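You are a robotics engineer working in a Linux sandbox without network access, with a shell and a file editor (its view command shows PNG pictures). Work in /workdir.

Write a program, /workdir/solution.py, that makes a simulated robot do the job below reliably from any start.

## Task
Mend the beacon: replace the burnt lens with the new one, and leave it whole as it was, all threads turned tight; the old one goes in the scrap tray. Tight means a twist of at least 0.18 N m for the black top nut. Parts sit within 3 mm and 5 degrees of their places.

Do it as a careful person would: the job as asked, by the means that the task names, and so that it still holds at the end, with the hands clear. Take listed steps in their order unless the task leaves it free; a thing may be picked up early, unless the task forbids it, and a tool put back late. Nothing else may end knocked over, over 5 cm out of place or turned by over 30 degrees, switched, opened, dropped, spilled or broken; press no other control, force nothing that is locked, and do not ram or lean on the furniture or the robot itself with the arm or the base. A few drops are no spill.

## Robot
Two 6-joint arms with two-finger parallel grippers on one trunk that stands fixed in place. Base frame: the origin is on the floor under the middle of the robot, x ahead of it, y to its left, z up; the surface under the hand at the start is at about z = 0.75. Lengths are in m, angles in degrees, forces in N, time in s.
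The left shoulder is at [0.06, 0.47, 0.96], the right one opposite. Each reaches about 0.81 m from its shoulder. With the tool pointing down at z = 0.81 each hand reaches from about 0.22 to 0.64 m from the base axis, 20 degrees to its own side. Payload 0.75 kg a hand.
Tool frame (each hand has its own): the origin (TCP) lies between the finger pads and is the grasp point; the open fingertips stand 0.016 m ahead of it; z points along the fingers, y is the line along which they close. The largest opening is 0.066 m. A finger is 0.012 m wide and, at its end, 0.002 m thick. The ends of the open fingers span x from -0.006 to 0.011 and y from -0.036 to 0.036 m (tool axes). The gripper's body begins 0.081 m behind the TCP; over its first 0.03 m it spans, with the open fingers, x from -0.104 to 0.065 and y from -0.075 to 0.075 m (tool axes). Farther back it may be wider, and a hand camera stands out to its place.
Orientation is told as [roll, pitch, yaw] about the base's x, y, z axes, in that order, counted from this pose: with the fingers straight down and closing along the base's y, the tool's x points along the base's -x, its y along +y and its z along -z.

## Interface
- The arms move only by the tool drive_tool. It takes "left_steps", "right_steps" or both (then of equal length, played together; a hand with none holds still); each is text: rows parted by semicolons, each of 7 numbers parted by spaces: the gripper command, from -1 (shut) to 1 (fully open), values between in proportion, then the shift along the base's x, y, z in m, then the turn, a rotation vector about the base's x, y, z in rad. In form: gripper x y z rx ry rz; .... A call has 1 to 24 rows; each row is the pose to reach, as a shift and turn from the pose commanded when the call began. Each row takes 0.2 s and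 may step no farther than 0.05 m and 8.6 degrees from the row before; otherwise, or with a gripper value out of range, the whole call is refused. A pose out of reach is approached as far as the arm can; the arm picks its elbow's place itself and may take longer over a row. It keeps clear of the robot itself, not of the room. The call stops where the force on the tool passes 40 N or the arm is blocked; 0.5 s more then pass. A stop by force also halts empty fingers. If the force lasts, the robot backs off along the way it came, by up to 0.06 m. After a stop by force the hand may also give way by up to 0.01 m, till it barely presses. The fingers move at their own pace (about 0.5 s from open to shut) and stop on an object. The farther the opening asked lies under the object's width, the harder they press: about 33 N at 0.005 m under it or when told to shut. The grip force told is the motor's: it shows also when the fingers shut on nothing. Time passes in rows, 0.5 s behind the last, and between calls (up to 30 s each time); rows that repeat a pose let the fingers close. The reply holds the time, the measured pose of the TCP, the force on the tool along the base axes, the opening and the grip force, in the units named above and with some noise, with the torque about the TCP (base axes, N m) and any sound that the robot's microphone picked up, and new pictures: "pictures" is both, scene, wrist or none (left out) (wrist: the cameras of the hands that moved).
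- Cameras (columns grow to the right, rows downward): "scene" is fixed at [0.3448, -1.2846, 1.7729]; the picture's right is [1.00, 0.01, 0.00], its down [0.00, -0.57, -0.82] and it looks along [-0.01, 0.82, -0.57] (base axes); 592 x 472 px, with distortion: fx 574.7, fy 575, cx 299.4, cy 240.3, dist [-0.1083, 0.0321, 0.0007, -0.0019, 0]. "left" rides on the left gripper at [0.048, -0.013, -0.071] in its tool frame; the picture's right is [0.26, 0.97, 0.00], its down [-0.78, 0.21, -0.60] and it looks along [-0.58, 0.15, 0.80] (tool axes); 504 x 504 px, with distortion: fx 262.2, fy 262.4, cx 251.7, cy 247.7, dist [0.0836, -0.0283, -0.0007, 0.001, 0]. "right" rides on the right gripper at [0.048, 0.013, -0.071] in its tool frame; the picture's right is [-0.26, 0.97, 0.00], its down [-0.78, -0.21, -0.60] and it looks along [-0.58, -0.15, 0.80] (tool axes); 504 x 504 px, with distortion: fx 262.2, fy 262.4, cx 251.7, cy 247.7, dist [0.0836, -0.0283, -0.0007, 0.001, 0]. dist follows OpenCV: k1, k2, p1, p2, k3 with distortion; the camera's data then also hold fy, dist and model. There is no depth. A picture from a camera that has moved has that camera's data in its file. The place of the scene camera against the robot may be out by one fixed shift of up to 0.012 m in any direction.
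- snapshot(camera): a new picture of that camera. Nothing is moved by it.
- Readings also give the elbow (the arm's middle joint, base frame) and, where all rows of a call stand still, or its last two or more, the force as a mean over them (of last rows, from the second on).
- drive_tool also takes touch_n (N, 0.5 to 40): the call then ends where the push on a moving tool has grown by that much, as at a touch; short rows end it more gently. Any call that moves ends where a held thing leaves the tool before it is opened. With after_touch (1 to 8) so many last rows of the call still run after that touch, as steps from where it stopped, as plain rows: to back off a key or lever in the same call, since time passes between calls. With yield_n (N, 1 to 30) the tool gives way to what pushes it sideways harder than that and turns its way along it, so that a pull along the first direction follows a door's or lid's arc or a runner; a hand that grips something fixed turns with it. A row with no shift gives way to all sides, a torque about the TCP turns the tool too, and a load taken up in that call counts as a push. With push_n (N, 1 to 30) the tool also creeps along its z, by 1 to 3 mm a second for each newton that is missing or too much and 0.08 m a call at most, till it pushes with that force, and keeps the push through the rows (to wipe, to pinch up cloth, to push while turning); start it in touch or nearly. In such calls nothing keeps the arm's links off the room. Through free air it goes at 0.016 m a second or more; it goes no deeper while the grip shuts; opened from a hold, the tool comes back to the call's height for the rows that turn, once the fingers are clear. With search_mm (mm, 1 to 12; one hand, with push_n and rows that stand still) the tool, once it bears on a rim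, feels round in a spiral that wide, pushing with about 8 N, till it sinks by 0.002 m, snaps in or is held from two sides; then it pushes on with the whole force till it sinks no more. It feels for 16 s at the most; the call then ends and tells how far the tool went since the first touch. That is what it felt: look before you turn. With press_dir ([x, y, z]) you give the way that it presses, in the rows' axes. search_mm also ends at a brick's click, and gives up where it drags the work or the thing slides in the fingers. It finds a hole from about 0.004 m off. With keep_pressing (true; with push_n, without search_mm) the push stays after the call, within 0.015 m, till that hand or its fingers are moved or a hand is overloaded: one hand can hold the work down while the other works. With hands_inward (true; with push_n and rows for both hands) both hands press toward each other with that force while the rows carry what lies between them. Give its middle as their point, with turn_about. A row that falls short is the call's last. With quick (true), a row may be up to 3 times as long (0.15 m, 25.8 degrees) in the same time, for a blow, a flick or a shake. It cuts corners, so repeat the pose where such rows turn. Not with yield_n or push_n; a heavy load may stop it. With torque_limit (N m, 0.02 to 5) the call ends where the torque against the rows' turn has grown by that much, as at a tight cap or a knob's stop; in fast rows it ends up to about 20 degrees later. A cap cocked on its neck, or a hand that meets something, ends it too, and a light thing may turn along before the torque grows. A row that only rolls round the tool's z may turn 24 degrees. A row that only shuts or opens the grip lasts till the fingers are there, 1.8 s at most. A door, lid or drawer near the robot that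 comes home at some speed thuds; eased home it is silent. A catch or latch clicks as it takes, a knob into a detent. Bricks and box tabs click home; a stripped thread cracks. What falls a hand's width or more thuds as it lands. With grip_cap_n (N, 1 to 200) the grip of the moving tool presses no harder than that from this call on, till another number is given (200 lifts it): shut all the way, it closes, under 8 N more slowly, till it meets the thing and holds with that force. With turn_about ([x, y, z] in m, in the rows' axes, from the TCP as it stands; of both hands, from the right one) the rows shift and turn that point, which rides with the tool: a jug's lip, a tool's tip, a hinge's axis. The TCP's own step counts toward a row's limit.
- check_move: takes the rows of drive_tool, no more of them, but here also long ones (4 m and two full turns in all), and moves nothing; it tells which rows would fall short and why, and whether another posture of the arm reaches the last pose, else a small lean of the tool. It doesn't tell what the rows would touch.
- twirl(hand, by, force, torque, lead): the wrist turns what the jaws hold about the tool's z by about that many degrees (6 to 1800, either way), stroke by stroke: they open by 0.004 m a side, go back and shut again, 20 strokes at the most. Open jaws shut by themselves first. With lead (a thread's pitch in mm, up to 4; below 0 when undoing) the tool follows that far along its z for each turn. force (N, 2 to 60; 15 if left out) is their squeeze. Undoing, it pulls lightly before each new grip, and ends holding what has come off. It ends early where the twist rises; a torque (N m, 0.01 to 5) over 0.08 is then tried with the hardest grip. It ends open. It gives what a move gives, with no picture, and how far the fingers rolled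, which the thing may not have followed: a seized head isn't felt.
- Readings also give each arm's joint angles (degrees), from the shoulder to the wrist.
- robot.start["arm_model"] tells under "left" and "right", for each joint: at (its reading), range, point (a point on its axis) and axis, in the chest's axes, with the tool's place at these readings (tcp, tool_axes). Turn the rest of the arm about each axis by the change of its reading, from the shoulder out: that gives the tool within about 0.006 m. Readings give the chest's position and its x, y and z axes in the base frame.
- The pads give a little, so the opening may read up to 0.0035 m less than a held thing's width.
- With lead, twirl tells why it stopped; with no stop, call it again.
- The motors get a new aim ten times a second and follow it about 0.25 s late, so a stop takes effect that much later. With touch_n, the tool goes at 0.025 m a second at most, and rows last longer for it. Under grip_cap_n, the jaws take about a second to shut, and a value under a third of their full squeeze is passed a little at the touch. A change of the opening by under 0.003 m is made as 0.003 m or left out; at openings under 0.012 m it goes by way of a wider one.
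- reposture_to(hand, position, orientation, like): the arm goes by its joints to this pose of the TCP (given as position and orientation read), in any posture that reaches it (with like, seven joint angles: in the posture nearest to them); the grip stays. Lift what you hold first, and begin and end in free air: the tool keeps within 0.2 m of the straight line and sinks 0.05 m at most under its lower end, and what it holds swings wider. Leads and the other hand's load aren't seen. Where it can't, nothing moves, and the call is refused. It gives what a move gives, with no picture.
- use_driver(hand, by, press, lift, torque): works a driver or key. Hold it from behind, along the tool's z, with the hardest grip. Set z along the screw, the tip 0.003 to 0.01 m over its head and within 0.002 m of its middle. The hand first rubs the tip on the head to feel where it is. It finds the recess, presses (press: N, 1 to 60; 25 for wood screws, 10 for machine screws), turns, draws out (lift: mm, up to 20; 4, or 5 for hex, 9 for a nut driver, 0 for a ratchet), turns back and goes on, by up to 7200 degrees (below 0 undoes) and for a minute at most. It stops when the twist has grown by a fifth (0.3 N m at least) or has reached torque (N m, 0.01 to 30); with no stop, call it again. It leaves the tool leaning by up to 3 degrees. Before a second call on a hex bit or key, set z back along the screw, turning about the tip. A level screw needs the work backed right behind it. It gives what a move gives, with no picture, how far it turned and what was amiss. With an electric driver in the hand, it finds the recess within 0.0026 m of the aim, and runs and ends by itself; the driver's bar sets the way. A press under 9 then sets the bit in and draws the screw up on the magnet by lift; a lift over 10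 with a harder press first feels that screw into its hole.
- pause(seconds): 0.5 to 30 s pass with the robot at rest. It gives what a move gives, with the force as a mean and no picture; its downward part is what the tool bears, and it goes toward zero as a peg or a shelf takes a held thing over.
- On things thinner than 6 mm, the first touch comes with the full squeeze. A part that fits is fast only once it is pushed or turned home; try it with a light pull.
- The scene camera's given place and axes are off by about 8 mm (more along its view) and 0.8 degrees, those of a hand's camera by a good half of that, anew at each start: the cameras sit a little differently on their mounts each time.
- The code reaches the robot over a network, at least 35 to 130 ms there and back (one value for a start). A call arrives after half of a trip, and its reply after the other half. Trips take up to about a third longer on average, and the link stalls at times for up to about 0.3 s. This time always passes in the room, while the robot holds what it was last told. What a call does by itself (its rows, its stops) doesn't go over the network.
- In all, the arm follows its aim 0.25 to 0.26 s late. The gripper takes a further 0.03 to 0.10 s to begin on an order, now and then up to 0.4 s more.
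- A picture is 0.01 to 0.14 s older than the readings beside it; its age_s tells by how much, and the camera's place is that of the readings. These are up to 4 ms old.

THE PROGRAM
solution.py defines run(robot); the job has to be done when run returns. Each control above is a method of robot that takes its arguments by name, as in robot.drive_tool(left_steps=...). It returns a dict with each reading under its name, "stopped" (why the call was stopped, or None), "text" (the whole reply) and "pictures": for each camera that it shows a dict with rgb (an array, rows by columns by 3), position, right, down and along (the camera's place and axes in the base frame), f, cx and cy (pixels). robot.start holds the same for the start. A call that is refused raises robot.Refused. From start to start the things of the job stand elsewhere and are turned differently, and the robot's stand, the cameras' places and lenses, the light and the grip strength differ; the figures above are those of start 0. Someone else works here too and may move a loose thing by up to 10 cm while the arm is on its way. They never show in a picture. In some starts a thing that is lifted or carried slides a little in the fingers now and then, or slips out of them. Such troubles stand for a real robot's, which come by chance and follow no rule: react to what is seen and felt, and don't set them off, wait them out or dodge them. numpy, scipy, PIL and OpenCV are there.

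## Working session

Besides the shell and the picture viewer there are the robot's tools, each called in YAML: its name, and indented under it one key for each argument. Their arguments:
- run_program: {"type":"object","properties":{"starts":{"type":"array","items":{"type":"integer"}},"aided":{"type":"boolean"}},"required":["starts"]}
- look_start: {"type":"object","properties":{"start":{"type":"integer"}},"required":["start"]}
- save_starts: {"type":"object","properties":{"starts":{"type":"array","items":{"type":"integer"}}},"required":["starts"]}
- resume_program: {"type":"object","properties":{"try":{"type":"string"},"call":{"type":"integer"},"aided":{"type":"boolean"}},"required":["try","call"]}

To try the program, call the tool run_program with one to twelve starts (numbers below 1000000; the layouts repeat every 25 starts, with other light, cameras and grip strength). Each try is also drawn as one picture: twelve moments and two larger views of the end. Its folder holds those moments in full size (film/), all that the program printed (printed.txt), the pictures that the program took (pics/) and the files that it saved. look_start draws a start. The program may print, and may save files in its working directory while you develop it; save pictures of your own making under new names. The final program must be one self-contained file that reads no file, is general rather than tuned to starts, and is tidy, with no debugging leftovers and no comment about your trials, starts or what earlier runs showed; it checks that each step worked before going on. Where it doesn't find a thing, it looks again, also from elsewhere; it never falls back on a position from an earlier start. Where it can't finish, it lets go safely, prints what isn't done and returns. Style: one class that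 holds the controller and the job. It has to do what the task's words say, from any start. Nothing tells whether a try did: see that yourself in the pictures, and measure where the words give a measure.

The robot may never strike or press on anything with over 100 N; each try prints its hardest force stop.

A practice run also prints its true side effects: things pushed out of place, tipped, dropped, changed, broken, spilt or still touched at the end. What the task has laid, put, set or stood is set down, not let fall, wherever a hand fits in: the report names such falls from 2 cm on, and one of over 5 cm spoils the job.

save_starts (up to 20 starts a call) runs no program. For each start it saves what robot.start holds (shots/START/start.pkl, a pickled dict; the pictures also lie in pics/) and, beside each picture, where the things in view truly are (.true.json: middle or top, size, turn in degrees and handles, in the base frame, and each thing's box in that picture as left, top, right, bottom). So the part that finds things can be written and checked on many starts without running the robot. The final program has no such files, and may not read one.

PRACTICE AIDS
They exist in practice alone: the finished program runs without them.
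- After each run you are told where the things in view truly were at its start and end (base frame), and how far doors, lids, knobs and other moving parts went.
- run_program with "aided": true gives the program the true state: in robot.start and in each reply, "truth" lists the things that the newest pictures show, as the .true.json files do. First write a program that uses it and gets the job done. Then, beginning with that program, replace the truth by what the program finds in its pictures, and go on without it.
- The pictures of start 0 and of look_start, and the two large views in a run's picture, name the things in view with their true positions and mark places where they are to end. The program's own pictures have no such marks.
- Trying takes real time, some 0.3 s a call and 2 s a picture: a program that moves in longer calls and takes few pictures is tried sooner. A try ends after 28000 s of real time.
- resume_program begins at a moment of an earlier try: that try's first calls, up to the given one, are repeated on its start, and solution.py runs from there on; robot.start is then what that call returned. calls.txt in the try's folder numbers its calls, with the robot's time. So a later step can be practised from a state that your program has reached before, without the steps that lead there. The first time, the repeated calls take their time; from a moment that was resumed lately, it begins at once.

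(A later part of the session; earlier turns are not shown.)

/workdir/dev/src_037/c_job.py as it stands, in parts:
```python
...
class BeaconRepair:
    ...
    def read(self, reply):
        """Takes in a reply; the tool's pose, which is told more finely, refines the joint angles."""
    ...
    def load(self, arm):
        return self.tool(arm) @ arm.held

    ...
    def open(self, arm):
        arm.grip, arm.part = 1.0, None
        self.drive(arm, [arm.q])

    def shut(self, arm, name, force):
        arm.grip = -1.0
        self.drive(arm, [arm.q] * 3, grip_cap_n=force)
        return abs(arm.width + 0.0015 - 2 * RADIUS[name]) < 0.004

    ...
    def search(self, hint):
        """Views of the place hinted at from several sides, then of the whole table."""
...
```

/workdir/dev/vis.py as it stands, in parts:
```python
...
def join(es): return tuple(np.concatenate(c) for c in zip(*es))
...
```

```bash
cd /workdir && cat > dev/press.py <<'E'
import pickle,sys,numpy as np
np.set_printoptions(precision=1,suppress=True,linewidth=200,floatmode='fixed')
for d in sys.argv[1:]:
    C=pickle.load(open(d+'/calls.pkl','rb')); print('==',d)
    for i,(n,k,r) in enumerate(C):
        if 'push_n' in k:
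            h='left' if 'left_steps' in k else 'right'; P=lambda i:1e3*np.array(C[i][2][h+'_position']); F=lambda i:C[i][2][h+'_contact_force'][2]
            ex=[l for l in r['text'].split('\n') if not l.startswith(('left','right','chest','t:','taken','truth'))]
            print(i+1,h,'r %.0f'%np.hypot(P(i)[0]-60,abs(P(i)[1])-470),'F0 %.1f'%F(i-1),'press',P(i)-P(i-1),'F %.1f'%F(i),'anchor',P(i+1)-P(i),'F %.1f'%F(i+1),'next',P(i+2)-P(i+1),'F %.1f'%F(i+2),' '.join(ex)[:150])
E
python dev/press.py runs/035_* runs/036_*
```

```text
== runs/035_start18
112 left r 491 F0 -0.6 press [2.5 1.6 0.2] F 8.9 anchor [-0.4  0.7  1.1] F -0.1 next [ 0.4 -1.1  8.6] F -0.4 
433 left r 492 F0 -1.6 press [-0.4 -0.7 -1.8] F 2.6 anchor [0.0 0.0 0.1] F 0.3 next [-0.1 -0.1  0.0] F 0.5 
== runs/035_start21
138 left r 516 F0 2.6 press [ 0.2  0.6 -0.2] F 1.7 anchor [-0.4  0.4  0.1] F -0.1 next [ 0.3 -0.2  7.1] F -1.8 
588 left r 515 F0 -0.2 press [-0.6 -0.7 -1.3] F 0.7 anchor [-0.1  0.1  0.0] F 0.1 next [-0.8  0.6  0.3] F -1.0 
== runs/035_start263
128 left r 522 F0 -0.3 press [ 1.4 -1.0 -1.9] F 8.2 anchor [-0.2  0.7  0.0] F -1.2 next [ 0.6 -0.3  8.4] F -0.2 
== runs/035_start3
118 left r 507 F0 0.5 press [1.2 0.4 0.1] F 7.4 anchor [-0.3  0.4  0.3] F 0.5 next [ 0.7 -0.7  8.6] F -1.5 
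== runs/035_start7
189 right r 587 F0 -2.0 press [  2.9  -7.0 -11.2] F 4.7 anchor [-0.5 -0.1  1.6] F 0.2 next [1.6 0.3 0.2] F 0.0 
203 right r 587 F0 -0.4 press [  2.0  -6.4 -12.5] F 4.0 anchor [-0.3 -0.3  1.1] F -0.2 next [ 0.9  0.0 -0.2] F -0.1 
213 right r 586 F0 1.8 press [ 1.0 -7.8 -9.8] F 4.0 anchor [-0.2 -0.1  0.0] F 0.2 next [0.6 0.3 7.1] F -1.5 
== runs/036_start12
215 left r 444 F0 -0.7 press [-0.1  0.5  0.2] F 2.2 anchor [-0.3  0.5  0.3] F 0.3 next [ 0.4 -0.3  7.7] F -2.5 
717 left r 441 F0 0.1 press [-3.6 -4.6 -2.1] F 6.9 anchor [-0.1  0.0  0.1] F -0.5 next [-0.3  0.5  0.1] F 0.1 
== runs/036_start16
118 right r 545 F0 0.7 press [-1.3  1.1 -0.1] F 6.4 anchor [ 0.0 -0.1  0.1] F 2.0 next [ 0.6 -0.2  7.5] F -2.1 
== runs/036_start20
120 left r 534 F0 0.0 press [ 0.2 -0.3  0.2] F 6.7 anchor [0.1 0.0 0.3] F 2.6 next [ 0.3 -0.2  6.8] F -2.4 
== runs/036_start263
108 left r 526 F0 -0.9 press [-0.3 -0.2  0.3] F -0.1 anchor [ 0.0  0.0 -0.1] F 2.0 next [0.4 0.1 7.3] F -1.6 
1186 left r 524 F0 0.3 press [-3.9 -2.8 -1.9] F 9.9 anchor [-0.1  0.2  0.0] F -0.3 next [0.2 0.3 0.1] F -1.0 
== runs/036_start3
119 left r 507 F0 0.4 press [0.0 0.2 0.2] F 0.1 anchor [-0.5  0.5  0.6] F -1.0 next [ 0.4 -0.7  7.1] F -2.3 
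```

```bash
cd /workdir && grep -n "plan_strokes\|wind(\|shut(\|reach(\|aim(\|TEST\|!!!" runs/035_start7/dev.txt | sed -n 1,200p | cut -c1-170 | awk 'NR<=6 || NR>=34' | head -64
```

```text
75:  44    99   plan_strokes() ->  right swing 72 lean 20
76:  45   102   wind(, -1.2566) -> None turns 0.00 tcp-B [ -1.2   1.6 180.2] w 66.0 Fz -0.2 M 0.04
79:  48   104   aim(right, [0.0 0.0 9.0], [499.0 -83.9 905.9]) -> None tcp-B [ -2.8   2.0 179.0] w 66.0 Fz -1.4 M -0.01
80:  49   105   shut(right, nut, 200) -> True tcp-B [ -2.7   1.9 179.0] w 26.0 Fz 2.2 M 0.06
81:  50   110   wind(, 1.2566) -> None turns 0.40 tcp-B [  1.4  -3.1 180.2] w 26.0 Fz 0.0 M -0.02
82:  52   116   wind(, -1.2566) -> None turns 0.40 tcp-B [ -2.1   0.4 178.9] w 66.0 Fz -0.4 M 0.02
122: 115   220   wind(, 1.2566) -> None turns 2.80 tcp-B [  1.5  -2.8 184.4] w 26.0 Fz 1.0 M -0.04
123: 117   226   wind(, -1.2566) -> None turns 2.80 tcp-B [ -1.7  -0.7 183.5] w 66.0 Fz -0.5 M 0.08
126: 122   230   aim(right, [0.0 0.0 9.0], [499.4 -83.4 908.7]) -> None tcp-B [ -3.0   1.6 179.2] w 66.0 Fz -0.9 M 0.05
127: 123   231   shut(right, nut, 200) -> True tcp-B [ -2.9   1.8 179.3] w 26.0 Fz 0.1 M 0.02
128: 124   236   wind(, 1.2566) -> None turns 3.20 tcp-B [  1.1  -3.2 180.2] w 26.0 Fz 0.6 M -0.07
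129: 126   243   wind(, -1.2566) -> None turns 3.20 tcp-B [ -2.2   0.1 180.1] w 66.0 Fz -0.1 M 0.02
132: 129   245   reach(right, [496 -82 934] h-31 l20, 0.0050) -> None miss [ 0.6 -1.4  0.1  0.0  0.3 -0.1]
133: 132   248   aim(right, [0.0 0.0 9.0], [499.0 -83.7 909.1]) -> None tcp-B [ -2.8   1.2 183.5] w 66.0 Fz -1.0 M 0.04
134: 133   249   shut(right, nut, 200) -> True tcp-B [ -2.8   1.3 183.9] w 26.0 Fz -0.6 M 0.04
135: 134   255   wind(, 1.2566) -> None turns 3.60 tcp-B [  1.1  -2.6 184.2] w 26.0 Fz -0.5 M -0.03
136: 136   261   wind(, -1.2566) -> None turns 3.60 tcp-B [ -2.9  -0.7 182.9] w 66.0 Fz -0.9 M 0.04
139: 139   263   reach(right, [496 -82 934] h-31 l20, 0.0050) -> None miss [ 0.4  0.0  1.8  0.1 -0.0  0.1]
140: 139   263   aim(right, [0.0 0.0 9.0], [498.8 -84.1 909.5]) -> None tcp-B [ -3.0   1.5 182.3] w 66.0 Fz -1.0 M 0.03
141: 140   264   shut(right, nut, 200) -> True tcp-B [ -2.7   2.3 182.5] w 25.7 Fz 0.2 M 0.00
142: 141   270   wind(, 1.2566) -> None turns 4.00 tcp-B [  1.7  -3.2 183.0] w 25.7 Fz 0.4 M -0.07
143: 143   276   wind(, -1.2566) -> None turns 4.00 tcp-B [ -2.9  -1.5 182.6] w 65.7 Fz -1.3 M 0.03
146: 145   277   reach(right, [496 -82 934] h-31 l20, 0.0050) -> None miss [ 0.5  0.3  0.6  0.2 -0.2  0.2]
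147: 149   280   aim(right, [0.0 0.0 9.0], [498.8 -84.1 909.9]) -> None tcp-B [ -2.8   1.8 182.3] w 65.7 Fz 0.2 M 0.00
148: 150   282   shut(right, nut, 200) -> True tcp-B [ -2.3   1.9 182.2] w 25.7 Fz 6.5 M -0.03
149: 151   287   wind(, 1.2566) -> None turns 4.40 tcp-B [  1.3  -2.8 183.0] w 25.7 Fz 0.4 M -0.09
150: 153   293   wind(, -1.2566) -> None turns 4.40 tcp-B [ -1.4   1.0 182.4] w 65.7 Fz -0.5 M 0.03
153: 155   294   reach(right, [496 -82 935] h-31 l20, 0.0050) -> None miss [-1.3  0.2 -1.2 -0.0 -0.0 -0.1]
154: 157   296   aim(right, [0.0 0.0 9.0], [498.9 -84.0 910.3]) -> None tcp-B [ -2.8   1.8 193.3] w 65.7 Fz 0.0 M -0.05
155: 158   298   shut(right, nut, 200) -> True tcp-B [ -2.7   2.0 193.1] w 26.0 Fz 0.8 M -0.04
156: 159   303   wind(, 1.2566) -> None turns 4.80 tcp-B [  1.3  -2.7 193.7] w 25.7 Fz 0.3 M -0.06
157: 161   309   wind(, -1.2566) -> None turns 4.80 tcp-B [ -2.1  -0.2 193.3] w 65.7 Fz -0.2 M 0.04
160: 165   313   !!! reach RuntimeError("the hand didn't get to its place") 
167: 170   322   plan_strokes() ->  right swing 72 lean 20
168: 171   324   wind(, -1.2566) -> None turns 4.80 tcp-B [ -2.1  -0.4 185.0] w 65.7 Fz -1.1 M 0.03
171: 173   326   reach(right, [495 -83 935] h-30 l20, 0.0050) -> None miss [-0.8  1.0  1.1  0.3 -0.1  0.1]
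172: 174   326   aim(right, [0.0 0.0 9.0], [498.1 -84.2 910.7]) -> None tcp-B [ -2.5   1.9 183.9] w 65.7 Fz -1.1 M -0.03
173: 175   328   shut(right, nut, 200) -> True tcp-B [ -1.7   2.9 183.9] w 26.0 Fz 0.2 M 0.02
174: 176   333   wind(, 1.2566) -> None turns 5.20 tcp-B [  1.0  -2.6 184.5] w 26.0 Fz 0.3 M -0.08
175: 178   339   wind(, -1.2566) -> None turns 5.20 tcp-B [ -1.6   1.1 184.5] w 66.0 Fz -1.3 M 0.03
178: 181   341   aim(right, [0.0 0.0 9.0], [498.3 -83.9 911.1]) -> None tcp-B [ -2.4   1.8 184.1] w 66.0 Fz 0.9 M 0.06
179: 182   343   shut(right, nut, 200) -> True tcp-B [ -2.7   1.6 184.0] w 26.0 Fz 0.6 M 0.05
180: 183   348   wind(, 1.2566) -> None turns 5.60 tcp-B [  1.6  -3.0 184.6] w 26.0 Fz -0.5 M -0.04
181: 185   354   wind(, -1.2566) -> None turns 5.60 tcp-B [ -2.5   0.2 183.6] w 66.0 Fz -1.2 M 0.03
184: 187   355   reach(right, [496 -82 936] h-31 l20, 0.0050) -> None miss [0.1 0.3 0.4 0.3 0.2 0.1]
185: 187   355   aim(right, [0.0 0.0 9.0], [498.6 -83.7 911.5]) -> None tcp-B [ -2.7   1.2 185.7] w 66.0 Fz -0.2 M -0.04
186: 188   357   shut(right, nut, 200) -> True tcp-B [ -2.7   1.6 187.4] w 25.7 Fz -2.0 M -0.01
187: 190   363   wind(, 1.2566, push_n=3, press_dir=[..]) -> None turns 6.00 tcp-B [  1.2  -2.6 189.3] w 25.4 Fz 0.2 M -0.02
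188: 192   369   wind(, -1.2566) -> None turns 6.00 tcp-B [ -2.8  -1.3 189.1] w 65.4 Fz -0.4 M 0.04
191: 195   371   reach(right, [496 -82 936] h-31 l20, 0.0050) -> None miss [0.6 0.5 0.4 0.1 0.1 0.1]
192: 201   376   aim(right, [0.0 0.0 9.0], [498.8 -83.6 911.9]) -> None tcp-B [ -1.9   0.9 186.6] w 65.4 Fz 0.2 M 0.00
193: 202   378   shut(right, nut, 200) -> True tcp-B [ -2.6   1.1 186.4] w 25.7 Fz -0.4 M -0.02
194: 204   384   wind(, 1.2566, push_n=3, press_dir=[..]) -> None turns 6.40 tcp-B [  0.6  -2.7 186.4] w 25.7 Fz -0.2 M 0.00
195: 206   390   wind(, -1.2566) -> None turns 6.40 tcp-B [ -2.7   0.2 186.3] w 65.7 Fz -0.3 M 0.00
198: 211   394   aim(right, [0.0 0.0 9.0], [498.7 -83.8 912.2]) -> None tcp-B [ -2.3   2.0 181.8] w 65.7 Fz 0.6 M 0.03
199: 212   396   shut(right, nut, 200) -> True tcp-B [ -2.6   2.2 181.0] w 26.0 Fz 1.8 M 0.04
200: 214   401   wind(, 0.9419, push_n=3, press_dir=[..]) -> None turns 6.75 tcp-B [  0.1  -3.0 181.7] w 26.0 Fz 0.2 M -0.01
201: 214   401   TEST: dropping the nut
210: 223   418    reach(right, [498 -85 937] h45 l10, 0.0080, touch_n=15) -> None miss [-0.6 -0.5  1.2  0.2 -0.1 -0.2]
211: 228   423    aim(right, [2.0 0.0 9.0], [497.4 -85.2 927.9]) -> None tcp-B [ -1.4  -1.2 180.6] w 66.0 Fz -1.6 M 0.00
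212: 229   426    shut(right, nut, 25) -> False tcp-B [ -1.5  -0.7 180.4] w 5.3 Fz 3.7 M 0.02
216: 233   430    !!! pick RuntimeError('the fingers missed the nut') 
332: 377   875   !!! find RuntimeError("the nut isn't to be seen") 
387: 437  1064    reach(right, [498 -84 906] h-0 l20, 0.0080, touch_n=15) -> None miss [-0.3 -1.0 -0.0 -0.0  0.4 -0.2]
```

```bash
cd /workdir && cat > solution.py <<'E'
def run(robot):
    s = robot.start
    print({k: s[k] for k in s if k.startswith("right") or k in ("t", "stopped")})
    print([l for l in s["text"].split("\n") if not l.startswith(("left", "right", "chest"))])
    print([t for t in s.get("truth", []) if "nut" in t["name"]])
    r = robot.snapshot(camera="right")
    print([t for t in r.get("truth", []) if "nut" in t["name"] or "base" in t["name"]])
E
```

```text
(no output)
```

resume_program:
  try: "037_start307"
  call: 208
  aided: true

```text
start 307: the program ran to its end; ended at 389 s after 1 calls; force stops 0; side effects: col nut is still touched; picture: runs/038_start307/film.png
truly, at the start (base frame, m): beacon base middle [0.501, -0.085, 0.833], turned -114.0 degrees; green lens middle [0.501, -0.085, 0.802], turned -114.0 degrees; new lens middle [0.508, 0.027, 0.766], turned -66.0 degrees; red lens middle [0.501, -0.085, 0.866], turned -114.0 degrees; white sounder middle [0.501, -0.085, 0.894], turned -114.0 degrees; black top nut middle [0.501, -0.085, 0.917], turned -114.0 degrees; burnt lens middle [0.501, -0.085, 0.834], turned -114.0 degrees; col scrap top [0.415, -0.324, 0.754], turned -101.0 degrees; case screw middle [0.622, 0.123, 0.768], turned 10.0 degrees; steel parts dish middle [0.64, 0.135, 0.771], turned -90.0 degrees; case screw middle [0.65, 0.155, 0.768], turned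 -70.0 degrees; case screw middle [0.66, 0.117, 0.768], turned 125.0 degrees; scrap tray middle [0.415, -0.324, 0.764], turned -101.0 degrees; patch lead middle [0.652, -0.041, 0.753]
truly, at the end (base frame, m): beacon base middle [0.501, -0.085, 0.833], turned -114.0 degrees; green lens middle [0.501, -0.084, 0.802], turned -114.0 degrees; new lens middle [0.508, 0.027, 0.766], turned -66.0 degrees; red lens middle [0.501, -0.084, 0.866], turned -114.0 degrees; white sounder middle [0.501, -0.084, 0.894], turned -114.0 degrees; black top nut middle [0.501, -0.084, 0.924], turned -107.0 degrees; burnt lens middle [0.501, -0.084, 0.834], turned -114.0 degrees; col scrap top [0.415, -0.324, 0.754], turned -101.0 degrees; patch lead middle [0.652, -0.041, 0.753]; hard drive middle [0.642, -0.235, 0.76], turned -88.0 degrees; left patch plug middle [0.718, -0.04, 0.757], turned -90.0 degrees; right patch plug middle [0.718, -0.14, 0.757], turned -90.0 degrees; case screw middle [0.622, 0.123, 0.768], turned 10.0 degrees; case screw middle [0.66, 0.117, 0.768], turned 125.0 degrees; scrap tray middle [0.415, -0.324, 0.764], turned -101.0 degrees; steel parts dish middle [0.64, 0.135, 0.771], turned -90.0 degrees
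{'stopped': None, 't': 388.6, 'right_position': [0.4999, -0.0761, 0.95], 'right_orientation': [-1.6, -24.6, -26.3], 'right_contact_force': [-1.4, -0.6, -0.3], 'right_mean force': [-2.17, -2.43, -0.13], 'right_torque': [-0.05, -0.03, -0.05], 'right_width': 0.0254, 'right_finger_force': 33.0, 'right_joint angles': [49.8, 51.6, 0.0, 32.4, -24.2, 91.4, 74.8], 'right_elbow': [0.2351, -0.262, 1.0999], "right joints allow a turn about the tool's z of": [100.0, -250.0]}
['t: 388.6']
[{'name': 'black top nut', 'centre': [0.501, -0.084, 0.924], 'size': [0.028, 0.028, 0.022], 'yaw': -107.0, 'tilt': 1, 'foot_top_z': [0.912, 0.935]}]
[{'name': 'beacon base', 'centre': [0.501, -0.085, 0.833], 'size': [0.11, 0.11, 0.166], 'yaw': -114.0, 'tilt': 0, 'foot_top_z': [0.75, 0.916]}, {'name': 'black top nut', 'centre': [0.501, -0.084, 0.924], 'size': [0.028, 0.028, 0.022], 'yaw': -107.0, 'tilt': 1, 'foot_top_z': [0.912, 0.935]}]
```

resume_program:
  try: "037_start307"
  call: 209
  aided: true

```text
start 307: the program ran to its end; ended at 394 s after 1 calls; force stops 0; side effects: col nut is still touched; picture: runs/039_start307/film.png
truly, at the start (base frame, m): beacon base middle [0.501, -0.085, 0.833], turned -114.0 degrees; green lens middle [0.501, -0.085, 0.802], turned -114.0 degrees; new lens middle [0.508, 0.027, 0.766], turned -66.0 degrees; red lens middle [0.501, -0.085, 0.866], turned -114.0 degrees; white sounder middle [0.501, -0.085, 0.894], turned -114.0 degrees; black top nut middle [0.501, -0.085, 0.917], turned -114.0 degrees; burnt lens middle [0.501, -0.085, 0.834], turned -114.0 degrees; col scrap top [0.415, -0.324, 0.754], turned -101.0 degrees; case screw middle [0.622, 0.123, 0.768], turned 10.0 degrees; steel parts dish middle [0.64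, 0.135, 0.771], turned -90.0 degrees; case screw middle [0.65, 0.155, 0.768], turned -70.0 degrees; case screw middle [0.66, 0.117, 0.768], turned 125.0 degrees; scrap tray middle [0.415, -0.324, 0.764], turned -101.0 degrees; patch lead middle [0.652, -0.041, 0.753]
truly, at the end (base frame, m): beacon base middle [0.501, -0.084, 0.833], turned -114.0 degrees; green lens middle [0.501, -0.084, 0.802], turned -114.0 degrees; new lens middle [0.508, 0.027, 0.766], turned -66.0 degrees; red lens middle [0.502, -0.083, 0.866], turned -114.0 degrees; white sounder middle [0.502, -0.083, 0.894], turned -114.0 degrees; black top nut middle [0.501, -0.084, 0.923], turned 38.0 degrees; burnt lens middle [0.501, -0.084, 0.834], turned -114.0 degrees; col scrap top [0.415, -0.324, 0.754], turned -101.0 degrees; patch lead middle [0.652, -0.041, 0.753]; hard drive middle [0.642, -0.235, 0.76], turned -88.0 degrees; left patch plug middle [0.718, -0.04, 0.757], turned -90.0 degrees; right patch plug middle [0.718, -0.14, 0.757], turned -90.0 degrees; case screw middle [0.622, 0.123, 0.768], turned 10.0 degrees; case screw middle [0.66, 0.117, 0.768], turned 125.0 degrees; scrap tray middle [0.415, -0.324, 0.764], turned -101.0 degrees; steel parts dish middle [0.64, 0.135, 0.771], turned -90.0 degrees
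truly, parts that move: cable tester power switch slides from 0 (shut) to 12 (open) mm: 0 at the start, 0 to 0 on the way, 0 at the end
{'stopped': None, 't': 393.8, 'right_position': [0.5016, -0.0811, 0.9381], 'right_orientation': [-1.5, -14.9, 117.7], 'right_contact_force': [-9.0, -7.0, 4.7], 'right_torque': [-0.05, 0.19, -0.06], 'right_width': 0.0254, 'right_finger_force': 33.1, 'right_joint angles': [36.5, 53.1, 0.0, 29.5, 14.5, 93.4, -79.6], 'right_elbow': [0.2818, -0.306, 1.0919], "right joints allow a turn about the tool's z of": [250.0, -90.0]}
['t: 393.8']
[{'name': 'black top nut', 'centre': [0.501, -0.084, 0.923], 'size': [0.028, 0.028, 0.022], 'yaw': 38.0, 'tilt': 1, 'foot_top_z': [0.912, 0.935]}]
[{'name': 'beacon base', 'centre': [0.501, -0.084, 0.833], 'size': [0.11, 0.11, 0.166], 'yaw': -114.0, 'tilt': 0, 'foot_top_z': [0.75, 0.916]}, {'name': 'black top nut', 'centre': [0.501, -0.084, 0.923], 'size': [0.028, 0.028, 0.022], 'yaw': 38.0, 'tilt': 1, 'foot_top_z': [0.912, 0.935]}]
```

resume_program:
  try: "037_start307"
  call: 210
  aided: true

```text
start 307: the program ran to its end; ended at 395 s after 1 calls; force stops 0; side effects: col nut is still touched; picture: runs/040_start307/film.png
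truly, at the start (base frame, m): beacon base middle [0.501, -0.085, 0.833], turned -114.0 degrees; green lens middle [0.501, -0.085, 0.802], turned -114.0 degrees; new lens middle [0.508, 0.027, 0.766], turned -66.0 degrees; red lens middle [0.501, -0.085, 0.866], turned -114.0 degrees; white sounder middle [0.501, -0.085, 0.894], turned -114.0 degrees; black top nut middle [0.501, -0.085, 0.917], turned -114.0 degrees; burnt lens middle [0.501, -0.085, 0.834], turned -114.0 degrees; col scrap top [0.415, -0.324, 0.754], turned -101.0 degrees; case screw middle [0.622, 0.123, 0.768], turned 10.0 degrees; steel parts dish middle [0.64, 0.135, 0.771], turned -90.0 degrees; case screw middle [0.65, 0.155, 0.768], turned -70.0 degrees; case screw middle [0.66, 0.117, 0.768], turned 125.0 degrees; scrap tray middle [0.415, -0.324, 0.764], turned -101.0 degrees; patch lead middle [0.652, -0.041, 0.753]
truly, at the end (base frame, m): beacon base middle [0.501, -0.084, 0.833], turned -114.0 degrees; green lens middle [0.501, -0.084, 0.802], turned -114.0 degrees; new lens middle [0.508, 0.027, 0.766], turned -66.0 degrees; red lens middle [0.502, -0.084, 0.866], turned -114.0 degrees; white sounder middle [0.501, -0.084, 0.894], turned -114.0 degrees; black top nut middle [0.502, -0.083, 0.928], turned 38.0 degrees; burnt lens middle [0.501, -0.084, 0.834], turned -114.0 degrees; col scrap top [0.415, -0.324, 0.754], turned -101.0 degrees; patch lead middle [0.652, -0.041, 0.753]; hard drive middle [0.642, -0.235, 0.76], turned -88.0 degrees; left patch plug middle [0.718, -0.04, 0.757], turned -90.0 degrees; right patch plug middle [0.718, -0.14, 0.757], turned -90.0 degrees; case screw middle [0.622, 0.123, 0.768], turned 10.0 degrees; case screw middle [0.66, 0.117, 0.768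], turned 125.0 degrees; scrap tray middle [0.415, -0.324, 0.764], turned -101.0 degrees; steel parts dish middle [0.64, 0.135, 0.771], turned -90.0 degrees
truly, parts that move: cable tester power switch slides from 0 (shut) to 12 (open) mm: 0 at the start, 0 to 0 on the way, 0 at the end
{'stopped': None, 't': 394.7, 'right_position': [0.5018, -0.0814, 0.9432], 'right_orientation': [-1.9, -14.9, 118.2], 'right_contact_force': [-5.4, -3.8, -0.5], 'right_torque': [0.04, 0.02, 0.02], 'right_width': 0.0254, 'right_finger_force': 33.1, 'right_joint angles': [36.5, 53.2, 0.0, 28.3, 14.4, 94.3, -79.9], 'right_elbow': [0.2818, -0.306, 1.0919]}
['t: 394.7']
[{'name': 'black top nut', 'centre': [0.502, -0.084, 0.928], 'size': [0.028, 0.028, 0.022], 'yaw': 38.0, 'tilt': 2, 'foot_top_z': [0.917, 0.94]}]
[{'name': 'beacon base', 'centre': [0.501, -0.084, 0.833], 'size': [0.11, 0.11, 0.166], 'yaw': -114.0, 'tilt': 0, 'foot_top_z': [0.75, 0.916]}, {'name': 'black top nut', 'centre': [0.502, -0.084, 0.928], 'size': [0.028, 0.028, 0.022], 'yaw': 38.0, 'tilt': 2, 'foot_top_z': [0.917, 0.94]}]
```

```bash
cd /workdir && cp dev/final_037.py solution.py && cat > dev/anch.py <<'E'
import pickle,glob,numpy as np
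np.set_printoptions(precision=1,suppress=True,linewidth=200,floatmode='fixed')
rows=[]
for f in sorted(glob.glob('runs/0[12]*/calls.pkl')+glob.glob('runs/03*/calls.pkl')):
    try: C=pickle.load(open(f,'rb'))
    except Exception: continue
    for i,(n,k,r) in enumerate(C[:-2]):
        if n!='reposture_to' or i<2: continue
        h=k['hand']
        if h+'_width' not in r or h+'_position' not in C[i-1][2]: continue
        w=r[h+'_width']; P=lambda i:1e3*np.array(C[i][2][h+'_position'])
        if not 0.02<w<0.03 or P(i)[2]<900: continue
        prev=C[i-1]; kind='anchor' if prev[0]=='reposture_to' else 'press' if 'push_n' in prev[1] else 'touch' if 'touch_n' in prev[1] else 'torque' if 'torque_limit' in prev[1] else 'plain'
        nxt=C[i+1]; opens=nxt[0]=='drive_tool' and str(nxt[1].get(h+'_steps','')).startswith('1.0')
        rows.append((kind,opens,(P(i)-P(i-1))[2],np.hypot(P(i)[0]-60,abs(P(i)[1])-470),f.split('/')[1],i+1))
for kind in 'anchor press touch torque plain'.split():
  for o in (0,1):
    R=[r for r in rows if r[0]==kind and r[1]==o]
    if R:
        z=np.array([r[2] for r in R]); print(kind,'opens' if o else 'holds',len(R),'pct 50/90/99/max',np.percentile(z,[50,90,99,100]),[(r[4],r[5],round(r[2],1),int(r[3])) for r in sorted(R,key=lambda r:-r[2])[:4]])
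E
python dev/anch.py; grep -h -A14 "feel_for_rod(" runs/0[23]*/dev.txt | grep "lower(" | grep "w 2[4-7]" | awk '{for(i=1;i<=NF;i++) if($i=="->") print $(i+1)*1000}' | sort -n | awk '{a[NR]=$1} END{print NR, a[1], a[int(NR*.1)], a[int(NR/2)], a[int(NR*.9)], a[NR-2],a[NR-1], a[NR]}'; grep -h "isn't free" runs/*/printed.txt | wc -l
```

```text
anchor opens 58 pct 50/90/99/max [0.0 0.3 1.8 2.8] [('022_start8', 365, np.float64(2.8), 457), ('024_start7', 431, np.float64(1.0), 589), ('029_start226', 487, np.float64(0.9), 524), ('033_start263', 391, np.float64(0.9), 524)]
press holds 16 pct 50/90/99/max [0.1 0.5 1.0 1.1] [('035_start18', 113, np.float64(1.1), 490), ('036_start3', 120, np.float64(0.6), 506), ('035_start3', 119, np.float64(0.3), 506), ('036_start12', 216, np.float64(0.3), 443)]
press opens 62 pct 50/90/99/max [0.0 0.1 1.3 1.6] [('035_start7', 190, np.float64(1.6), 586), ('035_start7', 204, np.float64(1.1), 586), ('026_start15', 333, np.float64(0.2), 403), ('026_start20', 340, np.float64(0.2), 534)]
touch holds 170 pct 50/90/99/max [0.1 0.9 2.4 3.1] [('022_start8', 362, np.float64(3.1), 459), ('024_start0', 521, np.float64(2.8), 591), ('024_start0', 523, np.float64(2.2), 591), ('022_start8', 364, np.float64(1.6), 457)]
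torque opens 58 pct 50/90/99/max [0.0 0.1 0.1 0.2] [('025_start1', 559, np.float64(0.2), 524), ('024_start12', 498, np.float64(0.1), 442), ('025_start14', 402, np.float64(0.1), 399), ('025_start23', 452, np.float64(0.1), 535)]
plain opens 135 pct 50/90/99/max [0.0 0.3 1.0 1.9] [('024_start5', 211, np.float64(1.9), 573), ('034_start23', 131, np.float64(1.1), 547), ('035_start263', 132, np.float64(0.8), 528), ('035_start21', 142, np.float64(0.7), 523)]
31 -1 -0.8 -0.2 1 1.3 1.4 1.9
0
```

```bash
cd /workdir; cat > dev/aimz.py <<'E'
import glob,re,numpy as np
out=[]
for f in sorted(glob.glob('runs/02[2-9]*/dev.txt')+glob.glob('runs/03*/dev.txt')):
    L=open(f).read().split('\n'); Bz=None
    for i,l in enumerate(L):
        m=re.search(r'learn\(.*B \[\s*\S+\s+\S+\s+(\S+)\]',l)
        if m: Bz=float(m.group(1))
        m=re.search(r'aim\((\w+), \[\s*(\S+)\s+\S+\s+(\S+)\], \[\s*\S+\s+\S+\s+(\S+)\]\).*tcp-B \[\s*\S+\s+\S+\s+(\S+)\]',l)
        if m and i+1<len(L) and 'shut(' in L[i+1] and Bz:
            stroke=float(m.group(2))==0
            tz=float(re.search(r'tcp-B \[\s*\S+\s+\S+\s+(\S+)\]',L[i+1]).group(1))+Bz
            err=tz-8.7-(float(m.group(4))+16*stroke)
            out.append((stroke,err,f.split('/')[1],l.split()[0],re.search(r'shut\(\w+, (\w+)',L[i+1]).group(1)))
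for s in (1,0):
    R=[r for r in out if r[0]==s]; e=np.array([r[1] for r in R])
    print('stroke' if s else 'pick',len(R),np.percentile(e,[0,1,10,50,90,99,100]).round(1),(abs(e)>4).mean().round(3),[(r[2],r[3],r[4],round(r[1],1)) for r in sorted(R,key=lambda r:-abs(r[1]))[:8]])
E
python dev/aimz.py; grep -h "didn't get to its place" runs/0[23]*/printed.txt | wc -l;  grep -l "didn't get to its place" runs/0[23]*/printed.txt
```

```text
stroke 1308 [-20.   -7.7  -1.9   0.2   2.2   6.6   9.4] 0.071 [('023_start3', '101', 'nut', -20.0), ('022_start2', '282', 'nut', -19.5), ('022_start2', '110', 'nut', -19.4), ('022_start8', '297', 'nut', -18.5), ('023_start9', '120', 'nut', -18.1), ('023_start8', '98', 'nut', -17.5), ('023_start18', '97', 'nut', -17.4), ('023_start14', '107', 'nut', -16.3)]
pick 624 [-7.  -5.8 -4.1 -1.   3.2  6.1  7.6] 0.165 [('025_start13', '147', 'sounder', 7.6), ('033_start263', '504', 'beacon', 7.2), ('026_start26', '457', 'nut', 7.1), ('032_start0', '76', 'beacon', -7.0), ('031_start271', '143', 'nut', 6.6), ('036_start20', '186', 'red', 6.6), ('029_start226', '468', 'nut', -6.5), ('031_start271', '191', 'red', -6.3)]
13
runs/022_start8/printed.txt
runs/024_start15/printed.txt
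runs/024_start5/printed.txt
runs/026_start25/printed.txt
runs/035_start3/printed.txt
runs/035_start7/printed.txt
runs/037_start307/printed.txt
```

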